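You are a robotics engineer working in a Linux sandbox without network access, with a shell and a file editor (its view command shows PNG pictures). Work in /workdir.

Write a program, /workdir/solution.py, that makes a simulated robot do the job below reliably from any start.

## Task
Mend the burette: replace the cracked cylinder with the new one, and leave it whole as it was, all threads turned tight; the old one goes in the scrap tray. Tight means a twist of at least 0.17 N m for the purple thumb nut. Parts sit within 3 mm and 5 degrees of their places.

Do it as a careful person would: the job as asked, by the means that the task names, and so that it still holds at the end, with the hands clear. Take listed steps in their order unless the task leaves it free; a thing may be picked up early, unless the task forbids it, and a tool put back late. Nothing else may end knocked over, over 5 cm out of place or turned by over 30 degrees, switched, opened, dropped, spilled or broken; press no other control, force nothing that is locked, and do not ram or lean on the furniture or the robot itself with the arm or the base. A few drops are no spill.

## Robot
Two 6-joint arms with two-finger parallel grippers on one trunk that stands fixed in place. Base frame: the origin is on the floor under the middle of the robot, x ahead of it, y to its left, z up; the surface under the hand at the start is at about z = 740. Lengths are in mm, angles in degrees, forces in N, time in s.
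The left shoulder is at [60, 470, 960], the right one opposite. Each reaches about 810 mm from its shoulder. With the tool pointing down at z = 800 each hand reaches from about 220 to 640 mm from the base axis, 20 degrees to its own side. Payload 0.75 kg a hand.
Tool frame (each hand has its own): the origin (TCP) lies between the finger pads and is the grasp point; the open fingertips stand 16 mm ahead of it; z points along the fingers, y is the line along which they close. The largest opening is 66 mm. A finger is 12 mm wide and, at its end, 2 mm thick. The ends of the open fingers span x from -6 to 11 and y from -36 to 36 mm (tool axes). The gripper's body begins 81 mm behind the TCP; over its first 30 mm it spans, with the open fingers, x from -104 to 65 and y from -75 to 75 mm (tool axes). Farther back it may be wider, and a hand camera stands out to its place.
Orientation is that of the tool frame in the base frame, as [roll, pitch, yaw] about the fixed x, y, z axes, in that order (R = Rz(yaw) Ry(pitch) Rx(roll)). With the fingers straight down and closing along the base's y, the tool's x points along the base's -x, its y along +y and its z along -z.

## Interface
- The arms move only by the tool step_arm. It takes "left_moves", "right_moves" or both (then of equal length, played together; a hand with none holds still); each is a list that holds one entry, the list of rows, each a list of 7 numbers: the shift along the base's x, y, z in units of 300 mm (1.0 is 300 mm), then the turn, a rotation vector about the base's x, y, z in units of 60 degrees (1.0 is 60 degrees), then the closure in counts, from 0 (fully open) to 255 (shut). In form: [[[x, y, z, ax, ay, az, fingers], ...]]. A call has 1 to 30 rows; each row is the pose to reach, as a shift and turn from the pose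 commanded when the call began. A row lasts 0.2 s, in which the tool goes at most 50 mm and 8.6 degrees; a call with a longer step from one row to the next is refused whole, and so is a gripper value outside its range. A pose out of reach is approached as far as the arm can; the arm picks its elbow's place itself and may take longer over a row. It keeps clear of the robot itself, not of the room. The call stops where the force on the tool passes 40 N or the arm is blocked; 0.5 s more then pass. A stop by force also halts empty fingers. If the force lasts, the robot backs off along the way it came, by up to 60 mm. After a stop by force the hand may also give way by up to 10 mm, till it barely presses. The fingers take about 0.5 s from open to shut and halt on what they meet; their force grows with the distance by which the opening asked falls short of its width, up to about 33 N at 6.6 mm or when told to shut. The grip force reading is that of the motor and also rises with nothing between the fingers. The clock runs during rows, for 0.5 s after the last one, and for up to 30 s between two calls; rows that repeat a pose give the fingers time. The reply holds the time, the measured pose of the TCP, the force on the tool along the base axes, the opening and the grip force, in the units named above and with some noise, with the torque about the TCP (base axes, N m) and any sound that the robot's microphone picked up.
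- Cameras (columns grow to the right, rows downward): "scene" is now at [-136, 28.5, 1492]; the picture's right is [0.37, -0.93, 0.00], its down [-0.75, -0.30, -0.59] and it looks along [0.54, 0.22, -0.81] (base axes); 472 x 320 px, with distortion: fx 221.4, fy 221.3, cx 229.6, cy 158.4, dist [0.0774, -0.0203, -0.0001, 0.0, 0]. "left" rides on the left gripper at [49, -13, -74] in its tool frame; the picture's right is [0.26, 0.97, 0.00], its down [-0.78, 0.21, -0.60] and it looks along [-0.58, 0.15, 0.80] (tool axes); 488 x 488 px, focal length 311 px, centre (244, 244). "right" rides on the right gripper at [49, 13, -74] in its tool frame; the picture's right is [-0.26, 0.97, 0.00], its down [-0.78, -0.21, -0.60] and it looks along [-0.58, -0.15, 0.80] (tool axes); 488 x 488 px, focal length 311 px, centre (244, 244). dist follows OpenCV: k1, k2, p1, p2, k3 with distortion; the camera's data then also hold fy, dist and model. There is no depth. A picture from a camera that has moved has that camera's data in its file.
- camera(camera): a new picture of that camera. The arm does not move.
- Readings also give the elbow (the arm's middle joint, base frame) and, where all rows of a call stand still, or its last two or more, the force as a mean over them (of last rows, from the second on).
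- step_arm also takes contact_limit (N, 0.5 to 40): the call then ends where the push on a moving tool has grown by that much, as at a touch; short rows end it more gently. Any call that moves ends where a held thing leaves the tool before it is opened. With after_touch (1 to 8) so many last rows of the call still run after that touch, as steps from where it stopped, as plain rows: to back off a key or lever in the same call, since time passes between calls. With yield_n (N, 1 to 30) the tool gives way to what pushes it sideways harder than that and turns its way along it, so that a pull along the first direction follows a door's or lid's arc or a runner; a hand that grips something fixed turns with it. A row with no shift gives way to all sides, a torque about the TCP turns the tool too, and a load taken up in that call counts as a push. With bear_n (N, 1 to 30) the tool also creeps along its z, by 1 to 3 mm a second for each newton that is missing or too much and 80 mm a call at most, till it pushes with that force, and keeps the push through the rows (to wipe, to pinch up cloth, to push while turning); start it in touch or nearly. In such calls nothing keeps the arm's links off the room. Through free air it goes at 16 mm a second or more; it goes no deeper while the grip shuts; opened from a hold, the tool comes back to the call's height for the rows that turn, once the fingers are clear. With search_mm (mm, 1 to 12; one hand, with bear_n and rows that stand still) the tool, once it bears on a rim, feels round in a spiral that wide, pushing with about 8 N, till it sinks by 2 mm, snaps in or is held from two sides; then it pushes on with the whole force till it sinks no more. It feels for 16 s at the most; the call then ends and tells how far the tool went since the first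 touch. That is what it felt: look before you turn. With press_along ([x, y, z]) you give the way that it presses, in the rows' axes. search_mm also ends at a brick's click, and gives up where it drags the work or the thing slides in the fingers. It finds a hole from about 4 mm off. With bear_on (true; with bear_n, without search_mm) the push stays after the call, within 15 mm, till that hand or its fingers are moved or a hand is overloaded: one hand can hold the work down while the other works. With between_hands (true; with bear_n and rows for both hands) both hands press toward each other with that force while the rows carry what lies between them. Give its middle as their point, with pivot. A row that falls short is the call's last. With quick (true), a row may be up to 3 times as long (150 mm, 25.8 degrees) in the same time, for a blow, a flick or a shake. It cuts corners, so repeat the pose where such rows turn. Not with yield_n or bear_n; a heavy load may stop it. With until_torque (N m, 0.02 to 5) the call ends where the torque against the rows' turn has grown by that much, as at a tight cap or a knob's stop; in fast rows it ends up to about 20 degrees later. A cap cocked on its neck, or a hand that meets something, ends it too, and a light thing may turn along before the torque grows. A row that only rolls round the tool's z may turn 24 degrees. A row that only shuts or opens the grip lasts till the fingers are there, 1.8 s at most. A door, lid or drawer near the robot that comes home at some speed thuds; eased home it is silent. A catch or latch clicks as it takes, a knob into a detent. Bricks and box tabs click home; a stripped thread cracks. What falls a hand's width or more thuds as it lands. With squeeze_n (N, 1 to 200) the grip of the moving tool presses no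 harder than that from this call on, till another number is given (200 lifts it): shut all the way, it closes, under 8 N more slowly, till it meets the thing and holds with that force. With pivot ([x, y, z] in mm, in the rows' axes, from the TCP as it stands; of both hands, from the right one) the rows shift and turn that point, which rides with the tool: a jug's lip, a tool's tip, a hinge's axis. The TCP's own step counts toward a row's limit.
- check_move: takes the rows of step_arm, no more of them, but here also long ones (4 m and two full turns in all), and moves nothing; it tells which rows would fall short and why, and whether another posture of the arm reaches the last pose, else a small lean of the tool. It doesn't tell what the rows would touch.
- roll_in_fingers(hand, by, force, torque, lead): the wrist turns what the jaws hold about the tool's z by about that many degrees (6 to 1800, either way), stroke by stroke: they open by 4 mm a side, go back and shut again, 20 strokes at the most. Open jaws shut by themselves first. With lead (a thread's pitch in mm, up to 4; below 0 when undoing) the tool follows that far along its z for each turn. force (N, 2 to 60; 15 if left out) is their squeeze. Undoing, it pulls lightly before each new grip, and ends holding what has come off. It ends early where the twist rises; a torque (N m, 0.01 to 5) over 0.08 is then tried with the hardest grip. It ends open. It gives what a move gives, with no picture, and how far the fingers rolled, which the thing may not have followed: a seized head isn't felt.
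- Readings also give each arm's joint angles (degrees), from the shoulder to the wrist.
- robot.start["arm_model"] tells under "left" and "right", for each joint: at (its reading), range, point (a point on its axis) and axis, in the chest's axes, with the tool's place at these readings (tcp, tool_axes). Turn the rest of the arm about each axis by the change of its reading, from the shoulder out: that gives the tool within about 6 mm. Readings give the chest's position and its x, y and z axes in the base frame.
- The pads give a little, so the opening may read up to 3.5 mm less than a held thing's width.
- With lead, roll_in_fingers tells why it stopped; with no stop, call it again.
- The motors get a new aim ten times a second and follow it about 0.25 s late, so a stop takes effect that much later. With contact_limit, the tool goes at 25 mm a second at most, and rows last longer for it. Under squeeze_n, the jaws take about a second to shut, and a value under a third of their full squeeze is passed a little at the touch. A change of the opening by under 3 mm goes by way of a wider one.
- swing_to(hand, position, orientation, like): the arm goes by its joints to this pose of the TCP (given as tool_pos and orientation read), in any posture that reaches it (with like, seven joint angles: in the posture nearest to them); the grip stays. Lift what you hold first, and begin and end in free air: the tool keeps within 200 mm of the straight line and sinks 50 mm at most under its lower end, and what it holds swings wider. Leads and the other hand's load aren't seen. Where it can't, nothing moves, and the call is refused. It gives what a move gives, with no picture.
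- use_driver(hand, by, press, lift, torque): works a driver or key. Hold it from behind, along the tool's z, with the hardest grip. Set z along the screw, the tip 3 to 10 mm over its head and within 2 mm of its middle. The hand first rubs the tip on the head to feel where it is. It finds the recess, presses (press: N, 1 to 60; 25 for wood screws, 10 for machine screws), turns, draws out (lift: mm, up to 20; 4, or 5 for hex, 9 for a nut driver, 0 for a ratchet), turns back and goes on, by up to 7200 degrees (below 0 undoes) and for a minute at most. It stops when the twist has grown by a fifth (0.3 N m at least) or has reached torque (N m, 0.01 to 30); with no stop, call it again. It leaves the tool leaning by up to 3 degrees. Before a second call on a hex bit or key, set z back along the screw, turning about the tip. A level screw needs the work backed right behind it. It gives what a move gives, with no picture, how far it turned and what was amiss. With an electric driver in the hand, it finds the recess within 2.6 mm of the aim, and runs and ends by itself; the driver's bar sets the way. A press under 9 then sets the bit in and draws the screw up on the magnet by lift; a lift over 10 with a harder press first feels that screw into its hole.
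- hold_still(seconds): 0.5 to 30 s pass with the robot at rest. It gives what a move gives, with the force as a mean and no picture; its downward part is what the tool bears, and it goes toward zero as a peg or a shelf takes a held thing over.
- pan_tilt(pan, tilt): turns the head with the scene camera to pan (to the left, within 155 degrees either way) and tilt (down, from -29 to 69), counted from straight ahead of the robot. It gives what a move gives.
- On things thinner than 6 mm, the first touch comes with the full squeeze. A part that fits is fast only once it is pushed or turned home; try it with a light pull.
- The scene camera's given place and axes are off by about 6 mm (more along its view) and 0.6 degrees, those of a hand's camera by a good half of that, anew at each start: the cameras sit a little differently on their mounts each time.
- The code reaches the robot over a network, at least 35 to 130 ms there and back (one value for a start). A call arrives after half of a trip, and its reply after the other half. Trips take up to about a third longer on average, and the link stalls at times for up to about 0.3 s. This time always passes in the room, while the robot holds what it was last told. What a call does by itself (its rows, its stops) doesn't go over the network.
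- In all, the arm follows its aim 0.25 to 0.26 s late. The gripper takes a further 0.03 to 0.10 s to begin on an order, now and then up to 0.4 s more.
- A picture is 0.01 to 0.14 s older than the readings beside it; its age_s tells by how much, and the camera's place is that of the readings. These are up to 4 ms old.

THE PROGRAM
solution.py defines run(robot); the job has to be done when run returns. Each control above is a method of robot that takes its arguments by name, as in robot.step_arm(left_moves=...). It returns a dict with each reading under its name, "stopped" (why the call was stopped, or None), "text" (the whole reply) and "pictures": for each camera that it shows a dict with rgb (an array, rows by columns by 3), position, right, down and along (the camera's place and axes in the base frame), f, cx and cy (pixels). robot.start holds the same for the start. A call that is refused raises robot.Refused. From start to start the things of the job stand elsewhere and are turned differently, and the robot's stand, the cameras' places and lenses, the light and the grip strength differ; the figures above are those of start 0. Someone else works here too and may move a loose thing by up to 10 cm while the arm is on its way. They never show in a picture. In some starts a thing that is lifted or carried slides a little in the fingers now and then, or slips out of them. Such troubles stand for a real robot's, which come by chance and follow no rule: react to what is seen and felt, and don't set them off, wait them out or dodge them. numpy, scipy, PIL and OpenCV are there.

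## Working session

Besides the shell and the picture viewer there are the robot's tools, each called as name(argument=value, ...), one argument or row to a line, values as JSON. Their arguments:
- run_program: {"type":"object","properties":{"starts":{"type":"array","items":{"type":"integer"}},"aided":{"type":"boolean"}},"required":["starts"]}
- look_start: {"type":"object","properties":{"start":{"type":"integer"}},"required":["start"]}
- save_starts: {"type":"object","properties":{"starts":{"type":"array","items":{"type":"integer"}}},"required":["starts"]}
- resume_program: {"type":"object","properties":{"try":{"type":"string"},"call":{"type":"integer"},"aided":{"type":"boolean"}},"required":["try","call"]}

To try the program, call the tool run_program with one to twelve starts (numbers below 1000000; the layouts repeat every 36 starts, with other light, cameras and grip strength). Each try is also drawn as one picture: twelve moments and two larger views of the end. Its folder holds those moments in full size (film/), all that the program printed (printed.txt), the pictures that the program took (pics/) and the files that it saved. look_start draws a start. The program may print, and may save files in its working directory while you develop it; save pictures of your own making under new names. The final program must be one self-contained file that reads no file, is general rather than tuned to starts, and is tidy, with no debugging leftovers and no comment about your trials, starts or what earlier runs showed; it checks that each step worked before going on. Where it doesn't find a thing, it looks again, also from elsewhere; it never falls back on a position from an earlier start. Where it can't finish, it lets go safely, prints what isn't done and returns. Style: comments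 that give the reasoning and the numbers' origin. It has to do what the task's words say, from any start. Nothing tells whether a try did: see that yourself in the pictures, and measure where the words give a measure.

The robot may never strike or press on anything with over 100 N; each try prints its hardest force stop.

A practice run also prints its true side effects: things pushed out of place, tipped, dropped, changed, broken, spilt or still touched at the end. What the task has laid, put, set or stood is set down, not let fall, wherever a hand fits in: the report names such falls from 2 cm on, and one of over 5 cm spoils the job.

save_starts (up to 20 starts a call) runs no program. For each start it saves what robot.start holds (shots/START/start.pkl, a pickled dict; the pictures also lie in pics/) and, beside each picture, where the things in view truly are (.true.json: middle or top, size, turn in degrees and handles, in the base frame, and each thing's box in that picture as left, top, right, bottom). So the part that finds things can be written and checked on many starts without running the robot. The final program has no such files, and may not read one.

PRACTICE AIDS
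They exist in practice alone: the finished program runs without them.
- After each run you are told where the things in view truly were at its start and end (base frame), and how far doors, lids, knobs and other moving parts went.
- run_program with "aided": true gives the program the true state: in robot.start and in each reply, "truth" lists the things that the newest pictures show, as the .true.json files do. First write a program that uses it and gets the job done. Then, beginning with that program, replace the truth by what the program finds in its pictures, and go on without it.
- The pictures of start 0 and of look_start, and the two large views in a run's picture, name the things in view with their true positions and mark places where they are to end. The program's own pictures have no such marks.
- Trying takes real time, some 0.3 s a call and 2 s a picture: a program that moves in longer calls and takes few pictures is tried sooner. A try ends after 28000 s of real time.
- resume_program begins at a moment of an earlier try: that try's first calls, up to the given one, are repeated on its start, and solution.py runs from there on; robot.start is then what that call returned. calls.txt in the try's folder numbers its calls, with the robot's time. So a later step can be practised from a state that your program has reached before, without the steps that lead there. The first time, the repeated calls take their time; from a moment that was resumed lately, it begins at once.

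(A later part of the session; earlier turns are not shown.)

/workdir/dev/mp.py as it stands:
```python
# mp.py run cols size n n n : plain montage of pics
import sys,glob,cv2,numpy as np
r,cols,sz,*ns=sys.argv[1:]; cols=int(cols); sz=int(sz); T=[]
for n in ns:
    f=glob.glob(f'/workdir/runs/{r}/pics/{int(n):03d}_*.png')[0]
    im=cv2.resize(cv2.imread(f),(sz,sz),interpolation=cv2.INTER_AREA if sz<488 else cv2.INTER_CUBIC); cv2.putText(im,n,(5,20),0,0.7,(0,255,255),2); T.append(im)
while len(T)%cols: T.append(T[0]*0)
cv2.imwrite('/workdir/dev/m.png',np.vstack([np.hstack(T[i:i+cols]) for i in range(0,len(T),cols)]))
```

```bash
cd /workdir; sed -n 800,1280p solution.py
```

```text
        self.slack = np.clip(self.slack + change[12:], 0.3 * SLACK, 1.7 * SLACK)

    def line(self, start, end, speed=25):
        """Joint angles along the straight way between two true poses, at speed mm a row (5 rows a second)."""
        step = to_six(inv(start) @ end)
        rows = int(max(norm(step[:3]) / speed, norm(step[3:]) / 6)) + 1
        return [self.solve(between(start, end, (k + 1) / rows)) for k in range(rows)]

    def move(self, goal, speed=25, free=True):
        self.follow(self.line(self.tool, goal, speed), free)

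    def settle(self, goal, within=0.7):
        """Move, and correct till the readings are that near the goal."""
        goal = self.within_reach(goal)
        for moves in range(6):
            miss = to_six(inv(self.tool) @ goal)
            if norm(miss[:3] * (1, 1, 0.6)) < within and norm(miss[3:]) < within:
                break
            if moves >= 3 and norm(miss[:3]) > 12:  # more than friction leaves even at full stretch
                raise Trouble(f"something is in the {self.side} hand's way")
            self.move(goal)

    def straining(self, lift):
        """The aim at which the tool strains upward by that many mm, or downward.

        The shoulder does it alone: the friction of a nearly straight elbow would read as a large force.
        """
        aim = self.aim_for(self.joints)
        aim[1] -= np.degrees(lift / norm((self.tool[:3, 3] - self.shoulder)[:2])) + np.sign(lift) * self.slack[1]
        return aim

    def stroke(self, roll, gap, lift):
        """Grip, strain up or down, and roll the wrist to this angle."""
        strained = self.straining(lift)
        self.send([(self.backward(self.aim), gap), (strained, gap), (np.r_[strained[:5], roll], gap)])

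    def release(self, gap):
        """Stop straining, or the hand would jump, and open to this gap."""
        rest = self.aim_for(self.joints)
        self.send([(rest, self.asked_gap), *[(rest, gap)] * 3])

    def wind_back(self, roll, gap, goal):
        """Stop straining, open, roll the wrist to this angle, and come to the goal's place and lean."""
        rest = self.aim_for(self.joints)
        self.follow([np.r_[self.solve(goal)[:5], roll]],
                    before=[(rest, self.asked_gap), (rest, gap), (np.r_[rest[:5], roll], gap)])


# ---------------------------------------------------------------------------------------------
# The bench: what stands where, looking at it, and moving about without touching it
# ---------------------------------------------------------------------------------------------

ROOM = 12.0                        # kept free around a travelling hand, which trails by up to 10 mm
HEADROOM = TABLE + TUBE_HEIGHT     # a travelling hand takes this for the table: a cylinder may be put anywhere
SEATED = 2.2                       # a part that is seen less high than this over its seat is on it; the task allows 3
SPINS = [turn("z", degrees) for degrees in range(0, 360, 15)]
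# How the valve head can rest, as turns from upright: on its underside, a long side, an edge and its lever, or
# the lever. With one end up on the deck or the tray's rim, or down beside the lever, it slopes by 13 degrees.
HEAD_LIES = [*(turn("y", roll) for roll in (0, 90, -90, 120, -120, 180)),
             *(turn("x", slope) @ turn("y", roll) for roll in (0, 180) for slope in (-13, 13))]


def spread(shift_x, shift_y, shift_z, turn_x=0.01, turn_y=0.01, turn_z=0.01):
    return np.diag(np.array([shift_x, shift_y, shift_z, turn_x, turn_y, turn_z]) ** 2)


class Part:
    """A thing that can be moved, with the pose in which it was last seen.

    The fingers close on its width at the height `waist`, which lies `depth` ahead of the TCP. It
    comes free `entry` above its seat on the burette.
    """

    def __init__(self, name, shape, seat=None, entry=0, width=0, waist=0, depth=0, is_round=False):
        self.name, self.shape, self.frame, self.seat, self.entry = name, shape, seat, seat, entry
        self.width, self.waist, self.depth, self.is_round = width, waist, depth, is_round
        # Let go at these tilts it settles upright, or else on its side: a cylinder balances at 26 and 154
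        # degrees, the valve head at 66 and 147.
        self.tips = (10, 100) if is_round else (55, 138)
        self.corners = corners([solid for solid in shape if solid.colours])
        self.radius, self.middle = norm(self.corners[:, :2], axis=1).max(), shape[0].middle
        self.lost, self.fell = False, False  # it is no longer where it was seen; it has slipped from the fingers

    def resting(self, rotation):
        """The pose in which the part, turned like that, rests on the origin with its middle over it."""
        x, y, _ = apply(rotation, self.middle)
        return shift(-x, -y, -apply(rotation, self.corners)[:, 2].min()) @ rotation

    def rests(self):
        """The ways in which it can stand or lie, about 15 degrees apart, leaving out some that look the same."""
        upright = [np.eye(4)] if self.is_round else [turn("z", degrees) for degrees in range(-90, 90, 15)]
        fallen = [*(spin @ DOWN for spin in upright), *(spin @ turn("y", 90) for spin in SPINS)]
        return [self.resting(rotation) for rotation in (upright + fallen if self.fell else upright)]

    def turned(self, frame, rotation):
        """The pose in which it rests on the same spot as in this one, but turned like that."""
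        place = pose(np.r_[apply(frame, self.middle)[:2], apply(frame, self.corners)[:, 2].min()])
        return place @ self.resting(rotation)

    def reversed(self):
        """The pose that it would have end for end."""
        return self.turned(self.frame, pose(rotation=self.frame[:3, :3]) @ DOWN)

    def lookalikes(self, frame):
        """The other poses that a fallen nut or valve head could have, if from afar it seems to have this one."""
        if not self.fell or self.fitted(frame) or self.shape[0].colours is GLASS:
            return []
        heading = turn("z", bearing(frame[:, 1]) - 90)
        lies = [pose(rotation=frame[:3, :3]) @ DOWN] if self.is_round else [heading @ lie for lie in HEAD_LIES]
        return [self.turned(frame, lie) for lie in lies if tilt(inv(frame) @ lie) > 6]

    def alike(self, frame, is_goal=True):
        """The poses that are as good as this one. A part that is to be left to tip over may point any way."""
        if is_goal and is_tipping(frame):
            middle = pose(apply(frame, self.middle))
            return [middle @ yaw @ inv(middle) @ frame @ spin for yaw in SPINS for spin in SPINS[::12]]
        return [frame @ spin for spin in SPINS] if self.is_round else [frame]

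    def grip(self, lean=0, yaw=0):
        """The tool's pose in the part's frame; it leans about the line along which the fingers close."""
        return shift(z=self.waist) @ turn("z", yaw) @ turn("y", -lean) @ DOWN @ shift(z=-self.depth)

    def grips(self, lean, frame):
        """The grips with this lean, each with how far it is off the usual spot: a fall may leave no room there."""
        if self.is_round:
            offsets = np.arange(0, self.waist, 18) if tilt(frame) > 45 else [0]
            return [(off, shift(z=-off) @ self.grip(lean)) for off in offsets]
        if 45 < tilt(frame) < 135:  # on edge, the valve head is pinched across its thickness, beside its lever
            offsets, upright = (-22, 22, -36, 36), pose(self.middle) @ turn("y", 90 * np.sign(frame[2, 0]))
        else:
            offsets = (0, -18, 18, -36, 36) if self.fell else [0]
            upright = np.eye(4) if frame[2, 2] > 0 else pose(2 * self.middle) @ DOWN
        return [(abs(off), shift(y=off) @ upright @ self.grip(lean, yaw)) for off in offsets for yaw in (-90, 90)]

    def span(self, grip):
        """How far apart it keeps the fingers in this grip."""
        return self.width if abs(grip[2, 1]) < 0.7 else NUT_SEAT - SEAT

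    def is_seated(self):
        return self.fitted(self.frame) and (self.frame - self.seat)[2, 3] < SEATED

    def fitted(self, frame):
        """Whether, in that pose, the part is on the piston or the studs."""
        if self.seat is None or tilt(frame) > 20:
            return False
        return norm((frame - self.seat)[:2, 3]) < 4 and -THREAD - 3 < (frame - self.seat)[2, 3] < self.entry


class Bench:
    def __init__(self, robot):
        self.readings = dict(robot.start)
        self.arms = [Arm(robot, self.readings, side) for side in ("left", "right")]
        self.arm, self.ready = None, set()    # the one arm that is over the table; those that know their errors
        self.held, self.in_hand = None, None  # the part in its fingers, and that part's pose in the tool frame
        self.misses = 0                       # looks in a row that did not make out the burette
        self.failed_grips = []                # tool poses in which the part that is next has not been got
        self.parts, self.fixtures = [], [PLATFORM]

    def bodies(self, *without):
        if self.held:
            self.held.frame = self.arm.tool @ self.in_hand
        known = (part for part in self.parts if part.frame is not None and not (part.lost and part.fell))
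        return [*self.fixtures, *((part.shape, part.frame) for part in known if part not in without)]

    # -- the scene camera

    def overview(self, pan):
        """A picture of the table from the head; the tilt puts the middle of the arms' reach in its middle."""
        self.arms[0].call("pan_tilt", pan=pan, tilt=52)
        return View(self.arms[0].call("camera", camera="scene")["pictures"]["scene"])

    def survey(self):
        """Find the burette, which from now on defines the coordinates, and what stands around it."""
        for arm in self.arms:
            arm.move(arm.home, speed=40)
        for pan in (5, -15, 25):
            view = self.overview(pan)
            view.expect(self.fixtures)
            for frame in view.search(WHOLE_SHAPE, [turn("z", degrees) for degrees in range(-90, 90, 10)],
                                     grid(range(280, 650, 6), range(-400, 400, 6), [TABLE]))[:3]:
                six, _, share, _ = view.fit([(WHOLE_SHAPE, frame)], frame, spread(5, 5, 0.01, turn_z=6), reach=4)
                if share > 0.6:
                    self.furnish(view, frame @ from_six(six))
                    return
        raise Trouble("the burette is not in sight")

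    def furnish(self, view, burette):
        self.burette = burette
        self.fixtures = [(BASE_SHAPE, burette), PLATFORM, *self.leaflet(view)]
        self.nuts = [Part(f"{side} thumb nut", NUT_SHAPE, burette @ shift(0, y, NUT_SEAT + THREAD),
                          STUD_TOP - NUT_SEAT - THREAD, width=24, waist=9.5, depth=10.5, is_round=True)
                     for side, y in (("right", -STUD_Y), ("left", STUD_Y))]
        self.head = Part("valve head", HEAD_SHAPE, burette @ shift(z=SEAT), STUD_TOP - SEAT,
                         width=36, waist=9, depth=11)
        self.old, self.new = (Part(name, shape, burette @ shift(z=DECK), PISTON_TOP - DECK,
                                   width=30, waist=48, depth=8, is_round=True)
                              for name, shape in (("cracked cylinder", CRACKED_SHAPE), ("new cylinder", TUBE_SHAPE)))
        self.tray = Part("scrap tray", TRAY_SHAPE)
        self.new.frame = None
        for nut in self.nuts:
            nut.frame = nut.seat @ shift(z=-THREAD)
        self.parts = [*self.nuts, self.head, self.old, self.new, self.tray]
        for part in (self.tray, self.new):
            part.frame = next(iter(self.candidates(view, part)), None)
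            part.lost = part.frame is None or part is self.new  # from so far, glass is only a guess
        # A map of the table, 5 mm to the pixel.
        places = grid(range(150, 800, 5), range(-500, 600, 5), [TABLE])
        bare = likeness(view.sample(view.colour, view.project(places)), BARE) > 0.1
        bare = cv2.medianBlur(bare.reshape(130, -1).astype(np.uint8), 3)
        self.margins = 5 * cv2.distanceTransform(bare, cv2.DIST_L2, 5)

    def margin(self, points):
        """How far the bare table went on around these points when the job began."""
        return View.sample(self.margins, (points[:, 1::-1] - (-500, 150)) / 5)

    def leaflet(self, view):
        """The leaflet behind the burette, if there is one: its foot is a long line between table and white paper."""
        guesses = grid(range(60, 330, 5), range(-150, 151, 20), range(-36, 37, 2))
        x, y, angle = guesses.T[:, :, None]
        cos, sin = np.cos(np.radians(angle)), np.sin(np.radians(angle))
        green = np.minimum(1.5 * likeness(view.colour, BARE), 1).astype(np.float32)
        paper = likeness(view.colour, WHITE[1]).astype(np.float32)

        def beside(image, behind, along=np.linspace(-205, 205, 24)):
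            offsets = np.stack([x + behind * cos - along * sin, y + behind * sin + along * cos, 0 * x * along], -1)
            return view.sample(image, view.project(self.burette[:3, 3] + offsets))

        score = ((beside(green, -9) * (beside(paper, 9) - beside(green, 9))).mean(1)
                 - 0.15 * beside(paper, 15, np.array([-225, 225])).mean(1))
        x, y, angle = guesses[score.argmax()]
        return [(LEAFLET_SHAPE, pose(self.burette[:3, 3] + (x, y, 0)) @ turn("z", angle))] if score.max() > 0.25 else []

    # -- the hand camera

    def nearest(self, point):
        return min(self.arms, key=lambda arm: norm(point - arm.shoulder) - 10 * (arm is self.arm))

    def use(self, arm):
        """Let this arm take over the table. The first time, it learns its errors by looking at the burette."""
        if self.arm is not arm:
            self.withdraw()
            self.arm = arm
        if arm in self.ready:
            return
        looks, calibrated = 0, False
        for away, yaw in ((290, 0), (220, 60), (220, -60), (260, 20), (240, -40), (240, 45), (300, -15),
                          (200, 30), (200, -30)):
            self.travel(self.vantage(apply(self.burette, (0, 0, 50)), away, yaw))
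            calibrated = calibrated or arm.calibrate_camera()
            looks = looks + 1 if self.look().anchored else 0
            if looks == 3:
                self.ready.add(arm)
                return
            if not looks:  # the looks disagree, and the first may be the wrong one
                arm.forget_errors()
        raise Trouble(f"the {arm.side} hand's camera does not make out the burette")

    def withdraw(self):
        if self.arm:
            self.travel(self.arm.home)
            self.arm = None

    def vantage(self, point, away, yaw, lean=0):
        """A pose with the point that far from the camera, and in sight beyond the fingertips or beside their load."""
        camera = self.arm.mount[:3, 3]
        target = camera + away * unit(((10, 55 * self.arm.mirror, 60) if self.held else (-20, 0, 60)) - camera)
        tool = self.arm.facing(point) @ turn("z", yaw) @ turn("y", -lean) @ DOWN @ pose(-target)
        return self.above(self.arm.within_reach(tool, target))

    def look(self):
        """A picture from the working hand, whose place is then corrected by where the burette's base shows.

        A seated head helps an arm that is still far off to the right fit, but sits too loosely for fine work.
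        """
        view = self.arm.look()
        head = self.head
        helps = self.arm not in self.ready and head is not self.held and not head.lost and head.is_seated()
        base, *others = self.bodies(head) if helps else self.bodies()
        view.anchored = self.arm.locate(view, [base, (head.shape, head.seat)] if helps else [base], others)
        self.misses = 0 if view.anchored else self.misses + 1
        return view

    def measure(self, view, part, guesses, doubt=6, expected=True):
        """Fit the part to the picture from poses of which one may be good to `doubt` mm. Tells whether it is there."""
        fits = []
        for frame in guesses:
            middle = pose(apply(frame, part.middle))
            reach = np.clip(2.5 * doubt * view.focal / norm((middle - view.camera)[:3, 3]), 10, 45)
            # The height takes up the arm's error. What fell may be cocked.
            cocking = 5 if part.fell and frame[2, 2] > 0.7 and (part is self.head or frame[2, 3] > TABLE + 20) else 0.01
            turning = 0.01 if part.is_round and abs(frame[2, 2]) > 0.7 else doubt
            play = spread(doubt, doubt, 2, cocking, cocking, turning)
            others = self.bodies(part)
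            if part is self.head and not part.fitted(frame):
                others.append((SHADOW_SHAPE, shift(*frame[:2, 3], TABLE)))
            six, _, share, count = view.fit([(part.shape, frame)], middle, play, others, reach)
            # Where the part is not expected it takes more: a sliver of outline could be anything's. Of a long
            # outline less will do: from close by, a whole side may mirror the table.
            least = (0.6 if expected else 0.7) - 0.15 * (count > 100)
            enough = 16 if expected else np.clip(0.5 * len(view.outline([(part.shape, frame)])[0]), 16, 40)
            if share > least and count >= enough and abs(six[2]) < 6:
                # Against a guess speak the points that were missed, and having to lift the part off what it
                # rests on; a later one must be better by a tenth.
                worth = count * share ** 3 * (0.9 if fits else 1) - six[2] ** 2
                fits.append((worth, middle @ from_six(six) @ inv(middle) @ frame))
        if fits:
            part.frame, part.lost = max(fits, key=lambda fit: fit[0])[1], False
        return bool(fits)

    def candidates(self, view, part):
        """Poses in which the part may be showing: on the table, and after a fall also in the tray or on the burette."""
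        supports = [grid(range(220, 750, 4), range(-450, 550, 4), [TABLE])]
        if part.fell:
            tops = [(self.tray.frame, 40, 36, TRAY_FLOOR), (self.burette, 54, 62, DECK - 1),
                    (self.head.frame, 16, 56, NUT_SEAT - SEAT)]
            supports += [apply(frame, grid(range(-x, x + 1, 4), range(-y, y + 1, 4), [z]))
                         for frame, x, y, z in tops if frame is not part.frame]
        view.expect(self.bodies(part))
        found = [view.search(part.shape, part.rests(), spots) for spots in supports]
        return [frame for frames in found if frames for frame in (*frames, *part.lookalikes(frames[0]))]

    def in_tray(self, points):
        return (abs(apply(inv(self.tray.frame), points)) < (52, 47, 40)).all(-1)

    def spot(self, view, part):
        """Look for the part where it was, or on its seat if it fell, then all over the picture."""
        if part.frame is None:
            guesses = []
        elif not (part.lost and part.fell):
            guesses = [part.frame]
        else:
            guesses = [shift(z=z) @ part.seat for z in np.linspace(0, part.entry, 4)]
        if self.measure(view, part, guesses):
            return True
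        before = part.frame
        if not self.measure(view, part, self.candidates(view, part), expected=False):
            return False
        if part is self.head and part.frame[:3, 1] @ before[:3, 1] < 0:
            part.frame = part.frame @ turn("z", 180)  # it looks the same either way round: take the smaller turn
        if part is self.new and tilt(part.frame) > 45:
            # Its ends look alike, but it topples away from where its foot lands, and then rolls without turning.
            way = before[:3, 2] if tilt(before) > 45 else apply(part.frame, part.middle) - before[:3, 3]
            if part.frame[:3, 2] @ np.r_[unit(way[:2]), 1] < 0:
                part.frame = part.reversed()
        return True

    def look_around(self, view, place):
        """Look again for the loose things near a place. Gives those that were not seen."""
        loose = [part for part in self.parts if part is not self.held and not part.fitted(part.frame)]
        return [part for part in loose
                if norm((part.frame - place)[:2, 3]) < 160 + part.radius and not self.spot(view, part)]

    def find(self, part):
        """Look for the part from several sides, first around its last place, then around the burette."""
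        middles = [self.burette[:3, 3] + (x, y, 0) for x, y in ((0, -170), (0, 170), (-120, 0), (100, 0))]
        if part.frame is not None:
            middles.insert(0, np.r_[part.frame[:2, 3], TABLE])
        for middle, yaw in itertools.product(middles, (0, 60, -60)):
            if not self.held:
                near_enough = self.arm and self.arm.overreach(pose(middle) @ DOWN) < 150
                self.use(self.arm if near_enough else self.nearest(middle))
            self.travel(self.vantage(middle, 310, yaw))
            if not self.held and self.arm.asked_gap < OPEN:  # half shut, the fingers hide more
                self.arm.grip(OPEN)
            view = self.look()
            if self.spot(view, part):
                if part.fell:  # it may have pushed its neighbours, or knocked them over
                    for unseen in self.look_around(view, part.frame):
                        unseen.fell = unseen is not self.tray
                return
        raise Trouble(f"the {part.name} is nowhere to be seen")

    # -- moving about

    def clearance(self, tool):
        """How much room the working hand and its load have in that pose."""
        points = self.arm.surface(self.arm.gap)
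        if self.held:
            points = np.vstack([points, apply(self.in_hand, surface(self.held.shape[0]))])
        points = apply(tool, points)
        return min(distance(points, self.bodies(self.held)).min(), points[:, 2].min() - HEADROOM)

    def above(self, tool):
        """The lowest pose straight over this one with room to travel."""
        for rise in range(0, 200, 4):
            if self.clearance(self.arm.within_reach(shift(z=rise) @ tool)) > ROOM + 1:
                return shift(z=rise) @ tool
        raise Trouble("there is no room for the hand")

    def travel(self, goal):
        """Go straight up, across by the joints as low as there is room, and straight down."""
        arm, start = self.arm, self.arm.tool
        for level in np.arange(min(start[2, 3], goal[2, 3]), TABLE + 400, 12):
            up, over = (shift(z=max(0, level - end[2, 3])) @ end for end in (start, goal))
            first, last = arm.solve(up), arm.solve(over)
            across = np.linspace(first, last, int(norm((over - up)[:3, 3]) / 12 + abs(last - first)[3:].max() / 12) + 2)
            if all(self.clearance(arm.true_pose(joints, arm.errors)) > ROOM for joints in across):
                arm.follow([*arm.line(start, up), last, *arm.line(over, goal)])
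                return
        raise Trouble("there is no free way for the hand")


# ---------------------------------------------------------------------------------------------
# The job
# ---------------------------------------------------------------------------------------------

SLIP_ON = 16.0   # the fingers open this much wider than a part
SQUEEZE = 5.0    # and ask for this much less: about 20 N, firm but no danger to glass
STROKE = 160.0   # the wrist rolls this far either way, 15 degrees short of its stops
TIGHT = 0.17     # N m, from the task
# Up to 0.15 N m of the twist that is read is friction in the wrist and on the valve head, and the
# fingers slip from about 0.47 N m on.
FULL_TWIST = TIGHT + 0.275


class Job(Bench):

    # -- choosing grips and places

    def strain(self, arm, part, frame, grip):
        """How awkward it is to hold the part in that pose with that grip; infinite where it won't do."""
        tool = frame @ grip
        slant = 180 - tilt(tool)
        if slant > 50:
            return np.inf
        spare = -max(arm.overreach(tool), arm.overreach(shift(z=part.entry * part.fitted(frame) + 4) @ tool))
        if spare < -8:
            return np.inf
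        _, shoulder, _, twist, wrist, roll = arm.solve(tool)
        if shoulder > 68 or abs(twist) > 100 or not 15 < wrist < 121 or abs(roll) > 155:
            return np.inf
        points = apply(tool, arm.surface(part.span(grip) + SLIP_ON))
        rooms = distance(points, self.bodies(part))
        studs = apply(self.burette, grid([0], (-STUD_Y, STUD_Y), [STUD_TOP]))  # thin enough to pass between the points
        room = min(rooms.min(), distance(studs, [(PALM_SHAPE, tool)]).min())
        height = points[:, 2].min() - min(frame[2, 3], TABLE)
        if room < 0.5 or height < -part.span(grip) / 3:  # to spare the table, the grip may end up to that much higher
            return np.inf
        # A leaning gripper's body comes low, and goes on for 40 mm beyond these points: keep it off unknown things.
        low = points[(points[:, 2] < HEADROOM - ROOM) & (norm(points - tool[:3, 3], axis=1) > 75) & (rooms > 60)]
        cluttered = len(low) and self.margin(low).min() < 40
        # After a failure it is better to come from elsewhere, by 15 mm or 10 degrees at least.
        failures = sum(norm((tool - other) * (60, 60, 60, 1)) < 15 for other in self.failed_grips)
        return ((slant / 17) ** 2 + abs(roll) / 150 + 12 / room + (max(0, 20 - spare) / 8) ** 2
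                + max(0, 2 - height) ** 2 + max(0, shoulder - 64) + 30 * cluttered + 10 * failures)

    def easiest(self, arm, part, frames, grip):
        """The least strain over these poses of the part, and the pose that has it."""
        strains = [self.strain(arm, part, frame, grip) for frame in frames]
        return min(strains), frames[np.argmin(strains)]

    def carry_plan(self, part, source, target):
        """The best way to take the part from source to target in one grip: cost, arm, grip, pose at the source."""
        best = np.inf, None, None, None
        tilts = np.array([tilt(source), tilt(target)]) * part.is_round  # a lean can make up for these
        for lean, arm in itertools.product(sorted(range(-174, 181, 6), key=abs), self.arms):
            slants = abs(abs(lean) - tilts)
            for off, grip in part.grips(lean, source):
                cost = 3 * (arm is not self.arm) + 2 * (lean < 0) + off * (1 if part.fitted(target) else 0.2)
                if slants.max() < 45 and cost + ((slants / 17) ** 2).sum() < best[0]:
                    strain, frame = self.easiest(arm, part, part.alike(source, False), grip)
                    if cost + strain < best[0]:
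                        cost += strain + self.easiest(arm, part, part.alike(target), grip)[0]
                        best = min(best, (cost, arm, grip, frame), key=lambda plan: plan[0])
        return best

    def free_places(self, part, arms):
        """A few places on the bare table for the part, best first: roomy, near the burette and in these arms' reach."""
        places = grid(range(150, 800, 15), range(-495, 600, 15), [TABLE])
        places = places[self.margin(places) > 25]
        room = np.minimum(self.margin(places) + 10, distance(places + (0, 0, 10), self.bodies(part))) - part.radius
        far = np.max([norm((places - arm.shoulder)[:, :2], axis=1) for arm in arms], axis=0)
        offsets = places - self.burette[:3, 3]
        costs = norm(offsets, axis=1) + np.maximum(offsets[:, 0], 0)
        costs += 3 * np.maximum(far - 550, 0) + np.maximum(60 - room, 0) ** 2 / 5
        if not part.is_round:  # it is gripped across, which takes room on the platform's side too
            costs += 6 * np.maximum(190 - distance(places, [PLATFORM]), 0)
        best = []
        for place in places[np.argsort(costs)]:
            if len(best) < 4 and all(norm(place - other) > 40 for other in best):
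                best.append(place)
```

```bash
cd /workdir; cmp solution.py dev/solution_058.py && cmp solution.py runs/059_start9017/solution.py && echo same; python3 dev/lint.py; for s in 9003 9012 9005 9010; do echo "== $s"; ls runs/059_start$s/pics | grep png | sed 's/_left.png/L/; s/_right.png/R/; s/_scene.png/S/' | tr '\n' ' '; echo; done
```

```text
same
1747 lines; >120: 0 >130: 0
[]
undefined set() unused const set()
attr never read []
defs never used ['__init__']
self attr undefined set()
== 9003
000L 000R 000S 005S 009L 011L 012L 015L 017L 020L 024L 030L 035L 041L 045L 049L 056L 060L 066L 068L 070L 074L 076L 078L 082L 086L 088L 092L 096L 100L 104L 108L 113L 116L 119L 121L 123L 125L 128L 131L 134L 137L 140L 143L 145L 148L 150L 153L 156L 159L 166L 172L 174L 176L 178L 182L 185L 187L 190L 193L 199L 200L 202L 204L 207L 210L 215L 224L 230L 237L 243L 250L 253L 255L 258L 262L 265L 266L 268L 270L 273L 277L 279L 283L 286L 290L 291L 293L 295L 299L 302L 307L 310L 314L 317L 320L 324L 327L 349L 361L 365L 367L 369L 372L 379L 380L 382L 384L 387L 391L 396L 399L 402L 409L 412L 419L 423L 453L 467L 
== 9012
000L 000R 000S 005S 009L 011L 012L 015L 017L 020L 023L 027L 031L 037L 043L 047L 051L 055L 060L 063L 065L 068L 070L 072L 076L 079L 084L 088L 092L 096L 100L 104L 107L 112L 115L 117L 119L 121L 124L 127L 130L 133L 137L 140L 143L 145L 147L 150L 154L 156L 158L 161L 163L 166L 168L 171L 174L 176L 184L 192L 194L 196L 198L 200L 203L 206L 211L 221L 231L 240L 247L 259L 262L 264L 266L 269L 275L 276L 278L 280L 283L 286L 288L 293L 296L 300L 301L 303L 305L 308L 312L 317L 320L 323L 327L 330L 333L 337L 361L 374L 377L 379L 385L 388L 390L 391L 393L 395L 398L 401L 404L 408L 411L 414L 417L 421L 424L 449L 465L 
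== 9005
000L 000R 000S 005S 009L 011L 012L 015L 017L 020L 023L 028L 032L 036L 040L 044L 048L 052L 058L 060L 062L 066L 068L 070L 074L 078L 081L 087L 091L 095L 099L 103L 107L 111L 113L 115L 119L 121L 123L 126L 130L 132L 135L 139L 144L 148L 150L 152L 155L 158L 160L 162L 165L 168L 171L 173L 176L 184L 185L 187L 189L 192L 194L 199L 207L 211L 219L 226L 236L 239L 241L 243L 247L 249L 251L 254L 258L 260L 262L 269L 274L 275L 278L 280L 283L 286L 288L 290L 293L 299L 300L 302L 304L 307L 310L 312L 315L 319L 322L 325L 329L 332L 354L 364L 368L 370L 372L 375L 379L 380L 382L 384L 387L 390L 393L 397L 400L 403L 407L 410L 414L 441L 455L 
== 9010
000L 000R 000S 005S 009L 011L 012L 015L 017L 023R 025R 026R 029R 031R 034R 039L 043L 051L 056L 062L 066L 070L 074L 079L 081L 084L 088L 091L 093L 097L 100L 102L 106L 111L 115L 121L 125L 128L 132L 134L 136L 140L 142L 144L 147L 151L 153L 155L 158L 160L 164L 166L 169L 172L 174L 178L 181L 183L 185L 187L 191L 195R 198R 200R 203R 205R 207R 210R 215L 217L 219L 222L 225L 232L 236L 238L 241L 244L 249L 258L 261L 263L 267L 270L 278L 283L 285L 287L 290L 294L 296L 298L 301L 308L 314L 316L 318L 321L 324L 327L 330L 335L 338L 341L 347L 351L 373L 383L 387L 389L 393L 396L 398L 401L 404L 408L 409L 411L 414L 417L 420L 422L 425L 428L 432L 435L 438L 441L 468L 478L 
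```

```bash
cd /workdir; sed -n 1280,1750p solution.py
```

```text
                best.append(place)
        return [pose(place, self.burette[:3, :3]) for place in best]

    def route(self, part, target):
        """The next carry toward the target (None for any free place): arm, grip, and poses at the source and the end.

        A toppled part is first righted by quarter turns, which it finishes by its own weight. Where
        no single grip does well at both ends, the part is set down on the way.
        """
        lie, arm = 90 * round(tilt(part.frame) / 90), self.nearest(part.frame[:3, 3])
        targets = [target]
        if lie or target is None:
            rest = part.resting(turn("y", (0, *part.tips)[lie // 90]))
            targets = [place @ rest for place in self.free_places(part, [arm])[:2]]
        plans = [(*self.carry_plan(part, part.frame, target), target) for target in targets]
        if min(plan[0] for plan in plans) > (35 if lie else 14):
            places = self.free_places(part, [arm, self.nearest(targets[0][:3, 3])])
            for place, yaw in itertools.product(places, SPINS[::3] if lie else SPINS[:1]):
                place = place @ part.resting(yaw @ turn("y", np.copysign(lie, -part.frame[2, 0])))
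                onward = self.carry_plan(part, place, targets[0])[0] + 5
                if onward < min(plan[0] for plan in plans) and (lie or norm((place - part.frame)[:3, 3]) > 30):
                    cost, *plan = self.carry_plan(part, part.frame, place)
                    plans.append((cost + onward, *plan, place))
        cost, *plan = min(plans, key=lambda plan: plan[0])
        if cost == np.inf:
            if lie == 90 and part.is_round:
                self.roll_free(part)
            part.lost = True
            raise Trouble(f"no grip on the {part.name} is free and in reach")
        return plan

    def place_for_held(self, target=None):
        """The target, if the part can be put there as it is held; else a free place, upright if it may be."""
        part, arm = self.held, self.arm
        places = [place @ part.resting(turn("y", degrees)) for degrees, place
                  in itertools.product(sorted({0, 100, 170, *part.tips}), self.free_places(part, [arm]))]
        for place in places if target is None else (target, *places):
            if self.easiest(arm, part, part.alike(place), inv(self.in_hand))[0] < np.inf:
                return place
        raise Trouble(f"the {part.name} can't be set down as it is held")

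    # -- taking and putting

    def check_hold(self):
        """Make sure that the part is still between the fingers, and see how it sits there: it may slide."""
        part, arm, span = self.held, self.arm, self.held.span(inv(self.in_hand))
        view, pads, best = self.look(), shift(z=part.depth), 0.45
        for in_hand in [self.in_hand @ shift(z=-slid) for slid in (0, 5, 10, 15)]:
            six, _, share, _ = view.fit([(part.shape, arm.tool @ in_hand)], arm.tool @ pads,
                                        spread(2, 0.4, 2, 0.6, 4, 0.6), self.bodies(part), 18)
            if share > best:
                best, self.in_hand = share, pads @ from_six(six) @ inv(pads) @ in_hand
            if best > 0.65:
                break
        else:  # not clearly seen: give the fingers time to close on nothing
            arm.grip(span - SQUEEZE)
        if arm.gap < span - 3.5:
            raise Trouble(f"the {part.name} is not between the fingers")
        return view

    def confirm(self, part, is_last=False):
        """Look at the part that the hand is about to take: someone may have moved it.

        At the last look the fingers' shadow may blot it out; they are around it then, so the grip will tell.
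        """
        view, before = self.look(), part.frame
        in_sight = view.sees(view.project(apply(before, part.corners))).mean()
        outline = view.outline([(part.shape, before)], self.bodies(part))[0]
        if in_sight < 0.5 or view.sees(view.project(outline)).sum() < 24:
            return  # a leaning hand has it in sight only from lower down
        guesses = [before] if is_last else [before, *part.lookalikes(before)]
        if not (part.fitted(before) and view.anchored or self.measure(view, part, guesses) or is_last):
            part.lost = not self.spot(view, part)
            raise Trouble(f"the {part.name} is not where it was")
        if tilt(inv(before) @ part.frame) > 20:
            raise Trouble(f"the {part.name} does not lie as it seemed to")

    def close_on(self, part, grip):
        """Come down around the part in three steps, with a look after each, and grip it."""
        arm, span = self.arm, part.span(grip)
        arm.grip(span + SLIP_ON)
        self.travel(self.above(raised(part.frame @ grip, 30)))
        self.confirm(part)
        top = apply(part.frame, part.corners)[:, 2].max() - apply(part.frame, (0, 0, part.waist))[2]
        arm.move(raised(part.frame @ grip, top + FINGERTIP))
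        dip = min(part.frame[2, 3], TABLE) - apply(part.frame @ grip, arm.surface(arm.gap))[:, 2].min()
        for is_last in (False, True):
            self.confirm(part, is_last)
            arm.settle(raised(part.frame @ grip, max(0, dip - 1)), 1)
        # The closing fingers bring the part to their middle.
        in_hand = pose((inv(arm.tool) @ part.frame @ grip)[:3, 3] * (1, 0, 1)) @ inv(grip)
        arm.grip(span - SQUEEZE)
        if abs(arm.gap - span) > 3:
            raise Trouble(f"the fingers closed to {arm.gap} mm on the {part.name}")
        self.held, self.in_hand = part, in_hand

    def roll_free(self, part):
        """Roll a lying part toward more room, else toward the arm: the shut fingertips sweep 3 mm under its top."""
        middle = apply(part.frame, part.middle)
        self.use(self.nearest(middle))
        arm = self.arm
        ways = np.outer((1, -1), unit(np.cross(part.frame[:3, 2], (0, 0, 1)))) * (part.radius + 2)
        rooms = np.minimum(distance(middle + ways, self.bodies(part)), 45)
        way = ways[np.argmax(rooms - norm(middle + ways - arm.shoulder, axis=1) / 20)]
        hands = (turn("z", bearing(side)) @ DOWN for side in ways)
        hand = min(hands, key=lambda hand: abs(arm.solve(pose(middle) @ hand)[5]))

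        def sweep(side):
            tips = pose(apply(part.frame, part.middle) + side * way + (0, 0, part.radius - 3))
            return arm.within_reach(tips @ hand @ shift(z=-FINGERTIP), (0, 0, FINGERTIP))

        if all(distance(apply(sweep(side), arm.surface(0)), self.bodies(part)).min() > 0 for side in (-1, 1)):
            self.travel(self.above(sweep(0)))
            self.confirm(part)
            arm.grip(0)
            arm.settle(shift(z=10) @ sweep(-1), 1.5)
            arm.settle(sweep(-1), 1)
            arm.move(sweep(1), speed=3, free=False)

    def lift_off(self):
        """Lift the held part off the piston or the studs. If it is seen to stay on, it is put back for a new grip."""
        part, arm = self.held, self.arm
        seat = pose(part.seat[:3, 3], (arm.tool @ self.in_hand)[:3, :3])
        with contextlib.suppress(Trouble):  # the look tells more than the stop
            arm.move(shift(z=part.entry + 9 + (seat - arm.tool @ self.in_hand)[2, 3]) @ arm.tool, speed=5, free=False)
        self.check_hold()
        if part.fitted(arm.tool @ self.in_hand):
            self.lower(seat, 0)
            self.let_go()
            part.frame = seat
            raise Trouble(f"the {part.name} did not come off with the hand")

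    def let_go(self):
        part, arm = self.held, self.arm
        part.frame, self.held = arm.tool @ self.in_hand, None
        arm.release(part.width + SLIP_ON)
        arm.move(self.above(raised(arm.tool, 35)), speed=12)

    def lower(self, place, height, speed=3):
        """Lead the held part to that height over a place, where it may touch. Gives the height that it has then."""
        self.arm.move(shift(z=height) @ place @ inv(self.in_hand), speed, free=False)
        self.check_hold()
        return (self.arm.tool @ self.in_hand - place)[2, 3]

    def insert(self, seat):
        """Slide the held part down the piston or the studs. The play is under 1 mm: retries aim that far aside."""
        part, arm = self.held, self.arm
        ahead = unit(arm.tool[:3, 0] * (1, 1, 0))  # first along the line of sight, where the camera judges worst
        for along, across in ((0, 0), (0.7, 0), (-0.7, 0), (0, 0.7), (0, -0.7), (1.5, 0), (-1.5, 0)):
            place = pose(along * ahead + across * np.cross((0, 0, 1), ahead)) @ seat
            for _ in range(2):
                arm.settle(shift(z=part.entry + 3) @ place @ inv(self.in_hand))
                self.check_hold()
            arm.settle(shift(z=part.entry + 3) @ place @ inv(self.in_hand))
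            if self.lower(place, part.entry - 6) < part.entry - 2.5 and self.lower(place, -2.5) < SEATED:
                return
            arm.move(shift(z=part.entry + 8) @ place @ inv(self.in_hand), speed=5, free=False)
        raise Trouble(f"the {part.name} does not go down to its seat")

    def check_place(self, view, place):
        """See that nothing has been moved onto the place for the held part, nor the tray from under it."""
        into_tray = self.in_tray(place[:3, 3])
        before = self.tray.frame
        if self.tray in self.look_around(view, place) and into_tray:
            self.find(self.tray)
        if into_tray and norm((self.tray.frame - before)[:2, 3]) > 20:
            raise Trouble("the scrap tray is not where it was")
        if not into_tray and distance(place[:3, 3] + (0, 0, 10), self.bodies(self.held)) < self.held.radius + 8:
            raise Trouble(f"the place for the {self.held.name} is no longer free")

    def put(self, place):
        """Set the held part down at the place, let go, and see where it then is."""
        part, arm = self.held, self.arm
        strain, place = self.easiest(arm, part, part.alike(place), inv(self.in_hand))
        if strain == np.inf:
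            raise Trouble(f"the {part.name} can't be set down as it is held")
        over = self.above(shift(z=part.entry * part.fitted(place) + 8) @ place @ inv(self.in_hand))
        self.travel(over)
        view = self.check_hold()
        if part.fitted(place):
            self.insert(place)
        else:
            self.check_place(view, place)
            if self.in_tray(place[:3, 3]):
                place = pose(apply(self.tray.frame, (0, 0, TRAY_FLOOR)), place[:3, :3])
            if norm((arm.tool - over)[:2, 3]) > 20:
                self.travel(over)
            arm.settle(shift(z=8) @ place @ inv(self.in_hand), 2)
            self.check_hold()
            self.lower(place, -3.5, speed=4)
        self.let_go()
        part.fell = tilt(place) > 5
        part.lost = is_tipping(place) or not self.measure(self.look(), part, [place], 2 if part.fitted(place) else 4)

    def bring(self, part, where):
        """One move toward having the part on its "seat", in the "tray" or "aside". Tells whether it was there."""
        if part.lost:
            self.find(part)
        if not self.held and {"seat": part.is_seated(), "aside": part.frame[2, 3] < TABLE + 20,
                              "tray": self.in_tray(apply(part.frame, part.middle)) and not part.fell}[where]:
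            return True
        target = {"seat": part.seat, "tray": self.tray.frame @ shift(z=TRAY_FLOOR), "aside": None}[where]
        if part in self.nuts and where == "aside" and not self.held and part.fitted(part.frame):
            self.undo(part)
        if self.held:
            place = self.place_for_held(target)
        else:
            arm, grip, part.frame, place = self.route(part, target)
            planned_blind = arm not in self.ready
            self.use(arm)
            if planned_blind:  # now that the arm knows its errors, another grip may be better
                return False
            self.failed_grips.append(part.frame @ grip)
            self.close_on(part, grip)
            self.failed_grips.clear()
            if part.fitted(part.frame):
                self.lift_off()
        self.put(place)
        return False

    def scrap(self):
        return self.bring(self.old, "tray")

    # -- the scale

    def face_scale(self):
        """Turn the new cylinder so that its scale reads from the front; if that unseats it, seat it again."""
        return self.bring(self.new, "seat") and self.turn_scale()

    def turn_scale(self):
        """Look at the scale, and turn it by one stroke. Tells whether it was at the front already."""
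        self.use(self.nearest(self.new.seat[:3, 3]))  # the farther arm may reach it only leaning
        arm, tube = self.arm, self.new
        front, middle = bearing(-self.burette[:, 0]), apply(tube.seat, tube.middle)
        self.travel(self.vantage(middle, 140, wrap(front - bearing(arm.shoulder - middle)), lean=20))
        view = self.look()
        if not self.measure(view, tube, [tube.seat], 2):
            tube.lost = tube.fell = True
            raise Trouble("the new cylinder is not seen on its seat")
        foot = pose(tube.frame[:3, 3])
        facing, upright = view.find_scale(foot, self.bodies(tube))
        _, inverted = view.find_scale(foot @ tube.resting(DOWN), self.bodies(tube))
        if inverted > max(upright + 0.15, 0.4):  # the ticks alone agree by up to 0.36 either way up
            tube.frame, tube.fell = tube.reversed(), True
            raise Trouble("the new cylinder is upside down")
        # The studs leave the fingers 55 degrees to either side. A scale out of sight is at least that far round.
        angle = np.clip(wrap(front - facing), -110, 110) if upright > 0.33 else 110
        if abs(angle) < 3:
            return True
        # A light grip with the very tips: farther down, the fingers would not pass the studs.
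        level = shift(z=TUBE_HEIGHT - 10 + FINGERTIP) @ tube.seat
        starts = (level @ turn("z", yaw - angle / 2) @ DOWN for yaw in (-90, 90))
        start = min(starts, key=lambda tool: abs(arm.solve(tool)[5] - arm.mirror * angle / 2))
        arm.grip(tube.width + 8)
        self.travel(self.above(start))
        arm.settle(shift(z=14) @ start, 1)
        self.look()
        arm.settle(start, 1)
        arm.stroke(arm.joints[5] - arm.mirror * angle, tube.width - 2.5, 0)
        arm.release(tube.width + 8)
        arm.move(self.above(arm.tool), speed=10)
        return False

    # -- the nuts

    def nut_height(self, nut):
        """Look how many mm, and so turns, the nut on its stud stands over the valve head."""
        view = self.look()
        frame = pose(np.r_[nut.seat[:2, 3], nut.frame[2, 3]])
        six, _, share, _ = view.fit([(nut.shape, frame)], frame, spread(0.3, 0.3, 5, 1, 1), self.bodies(nut), 20)
        if share < 0.5:
            raise Trouble(f"the {nut.name} is not seen on its stud")
        nut.frame = frame @ shift(z=six[2])
        return nut.frame[2, 3] - nut.seat[2, 3] + THREAD

    def around(self, nut):
        """The tool's pose with the fingers around the nut and the wrist's axis along the stud."""
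        tool = self.arm.facing(nut.frame[:3, 3]) @ nut.grip() @ shift(z=1.5)
        return shift(z=max(0, 4.5 - self.tip_room(self.arm.within_reach(tool)))) @ tool

    @staticmethod
    def tip_room(tool):
        """How far the fingertips, 20 mm from the wrist's axis, pass over the valve head when it rolls in this pose."""
        return tool[2, 3] - FINGERTIP - 20 * norm(tool[:2, 2]) - TABLE - NUT_SEAT

    def reach_for(self, nut):
        """Bring the open fingers of the nearer arm around the nut. Gives the nut's height."""
        self.use(self.nearest(nut.seat[:3, 3]))
        self.arm.grip(nut.width + SLIP_ON)
        self.travel(self.above(shift(z=25) @ self.around(nut)))
        self.nut_height(nut)
        self.arm.settle(self.around(nut), 1)
        return self.nut_height(nut)

    def regrip(self, nut, roll):
        """Let the nut go and roll the wrist back; off the middle or too low, the fingers would catch on the way."""
        arm, goal = self.arm, self.around(nut)

        def as_rolled(tool):
            return tool @ turn("z", bearing((inv(tool) @ arm.tool)[:, 0]))

        if self.off_middle(nut) > 3 or self.tip_room(arm.tool) < 4:
            arm.release(nut.width + SLIP_ON)
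            arm.settle(as_rolled(shift(z=max(0, 7 - self.tip_room(arm.within_reach(goal)))) @ goal), 1.6)
        arm.wind_back(roll, nut.width + 12, goal)
        arm.settle(as_rolled(goal), 1.8)

    def off_middle(self, nut):
        return norm(apply(inv(self.arm.tool) @ nut.frame, nut.middle)[:2])

    def undo(self, nut):
        """Turn the nut anticlockwise till it follows a light pull. Ends holding it."""
        height = reckoned = self.reach_for(nut)
        arm = self.arm
        for _ in range(14):
            self.regrip(nut, STROKE * arm.mirror)
            # Only a tight nut needs the hardest grip.
            arm.stroke(-STROKE * arm.mirror, nut.width - (7 if height < 1 else 4), 0)
            height, reckoned = self.nut_height(nut), reckoned + 2 * STROKE / 360
            if (height > THREAD - 0.3 or (reckoned > THREAD and height > THREAD - 1.2)) and self.comes_free(nut):
                self.lift_off()
                return
        raise Trouble(f"the {nut.name} does not come off")

    def comes_free(self, nut):
        """Pull with about 10 N. Tells whether the nut is seen to follow: the hand also rises when the fingers slide."""
        arm, start, stood = self.arm, self.arm.tool, nut.frame
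        arm.send([(arm.straining(7), nut.width - SQUEEZE)] * 4)
        if (arm.tool - start)[2, 3] < 1.5:
            return False
        self.held, self.in_hand = nut, shift(z=(start - stood @ nut.grip())[2, 3]) @ inv(nut.grip())
        self.check_hold()
        if (arm.tool @ self.in_hand - stood)[2, 3] < 1:
            self.held, nut.frame = None, stood
        return self.held is nut

    def tighten(self, nut):
        """Run the nut down in whole strokes, then in small steps till the twist is well over what is asked."""
        height = self.reach_for(nut)
        arm, reckoned, twists = self.arm, min(height, THREAD), []
        for _ in range(18):
            self.regrip(nut, -STROKE * arm.mirror)
            # Fingers that slip on a tight nut walk off it, so a whole stroke must end before it is home.
            if height > 2 or min(height, reckoned) > 1.15:
                push = 2 if height > THREAD - 2 else 0  # it helps the thread catch
                arm.stroke(STROKE * arm.mirror, nut.width - 3, -push)
                reckoned -= 2 * STROKE / 360
            else:
                twists.append(self.pull_tight(nut))
                # A weak grip slips before the full twist; a little less, three times over, does as well.
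                if twists[-1] > FULL_TWIST or sum(twist > FULL_TWIST - 0.1 for twist in twists) >= 3:
                    break
            height = self.nut_height(nut)
        else:
            raise Trouble(f"the {nut.name} does not come tight")
        arm.release(nut.width + SLIP_ON)
        arm.move(self.above(shift(z=25) @ arm.tool), speed=12)
        if self.nut_height(nut) > 1.5:
            raise Trouble(f"the {nut.name} has jammed above the valve head")
        return True

    def pull_tight(self, nut):
        """One stroke in small steps with the hardest grip. Gives the greatest twist that was read.

        Once the nut is home the twist grows by 0.011 N m a degree, so then the steps are smaller still.
        """
        arm, twists = self.arm, [TIGHT]
        arm.grip(0)
        while arm.joints[5] * arm.mirror < STROKE - 10 and twists[-1] < FULL_TWIST:
            step = 18 if twists[-1] < TIGHT else 7
            if arm.send([(arm.backward(arm.aim) + (0, 0, 0, 0, 0, step * arm.mirror), 0)]):
                break
            twists.append(self.readings[arm.side + "_ft_torque"][2])
            if self.off_middle(nut) > 3.5:
                break
        return max(twists)

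    def fasten(self, nut):
        return self.bring(nut, "seat") and self.tighten(nut)

    # -- the whole

    def recover(self):
        """After a step that failed: get the hand clear, keeping hold of a part that it still has."""
        part, arm = self.held, self.arm
        if not arm:
            return
        with contextlib.suppress(Trouble):
            if not part and arm.gap > arm.asked_gap + 2:
                arm.release(min(arm.gap + SLIP_ON, OPEN))
            arm.move(self.above(arm.tool), speed=10, free=False)
        if part and arm.gap < part.span(inv(self.in_hand)) - 3:
            part.frame, part.lost, part.fell, self.held = arm.tool @ self.in_hand, True, True, None
        if self.misses >= 2:
            self.ready.discard(arm)

    def insist(self, step, *arguments):
        """Repeat a step till it tells that it is done; give up when the same trouble keeps coming back."""
        troubles = []
        for _ in range(20):
            try:
                if step(*arguments):
                    return
            except Trouble as trouble:
                self.recover()
                troubles.append(str(trouble))
                if troubles.count(troubles[-1]) > 3:
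                    raise
                print(f"Trying again: {trouble}.")
        raise Trouble("many tries have not helped")

    def take_stock(self):
        if not self.parts:
            self.survey()
        self.use(self.nearest(self.nuts[0].seat[:3, 3]))
        for part in self.parts:
            if part.lost:
                self.find(part)
        return True

    def leave(self):
        """Set down what is still held, and take the hand away."""
        if self.held:
            self.put(self.place_for_held())
        self.withdraw()
        return True

    def steps(self):
        """The job: for what each step is to bring about, the step and its arguments."""
        return {**{f"take off the {part.name}": (self.bring, part, "aside") for part in (*self.nuts, self.head)},
                "set the cracked cylinder down in the scrap tray": (self.scrap,),
                "fit the new cylinder": (self.bring, self.new, "seat"),
                "turn its scale to the front": (self.face_scale,),
                "put the valve head back": (self.bring, self.head, "seat"),
                **{f"put the {nut.name} back and tighten it": (self.fasten, nut) for nut in reversed(self.nuts)}}

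    def can_do_without(self, step):
        """Whether the rest of the job makes sense though this step has failed."""
        if self.held:
            return False
        if step == self.scrap:
            return self.old.fell and (self.old.lost or not self.old.fitted(self.old.frame))
        return step == self.fasten or (step == self.face_scale and self.new.is_seated() and not self.new.lost)

    def mend(self):
        left = ["mend the burette"]
        try:
            self.insist(self.take_stock)
            left = list(self.steps())
            for purpose, (step, *arguments) in self.steps().items():
                try:
                    self.insist(step, *arguments)
                    left.remove(purpose)
                except Trouble as trouble:
                    if not self.can_do_without(step):
                        raise
                    print(f"Going on with the rest: {trouble}.")
        except Trouble as trouble:
            print(f"Giving up: {trouble}.")
        try:
            self.insist(self.leave)
        except Trouble as trouble:
            left.append(f"take the hand away ({trouble})")
        print(f"Not done: {'; '.join(left)}." if left else "The burette is mended.")


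def run(robot):
    Job(robot).mend()
```

```bash
cd /workdir; python3 dev/mp.py 059_start9003 4 360 237 243 295 467; cp dev/m.png dev/m1.png; python3 dev/mp.py 059_start9012 4 360 247 259 305 465; cp dev/m.png dev/m2.png; python3 -c "
import cv2,numpy as np
cv2.imwrite('dev/m1.png',np.vstack([cv2.imread('dev/m1.png'),cv2.imread('dev/m2.png')]))"; python3 dev/mp.py 059_start9005 5 280 236 239 241 243 247 249 251 254 258 260 262 269 280 283 455
```

```text
(no output)
```

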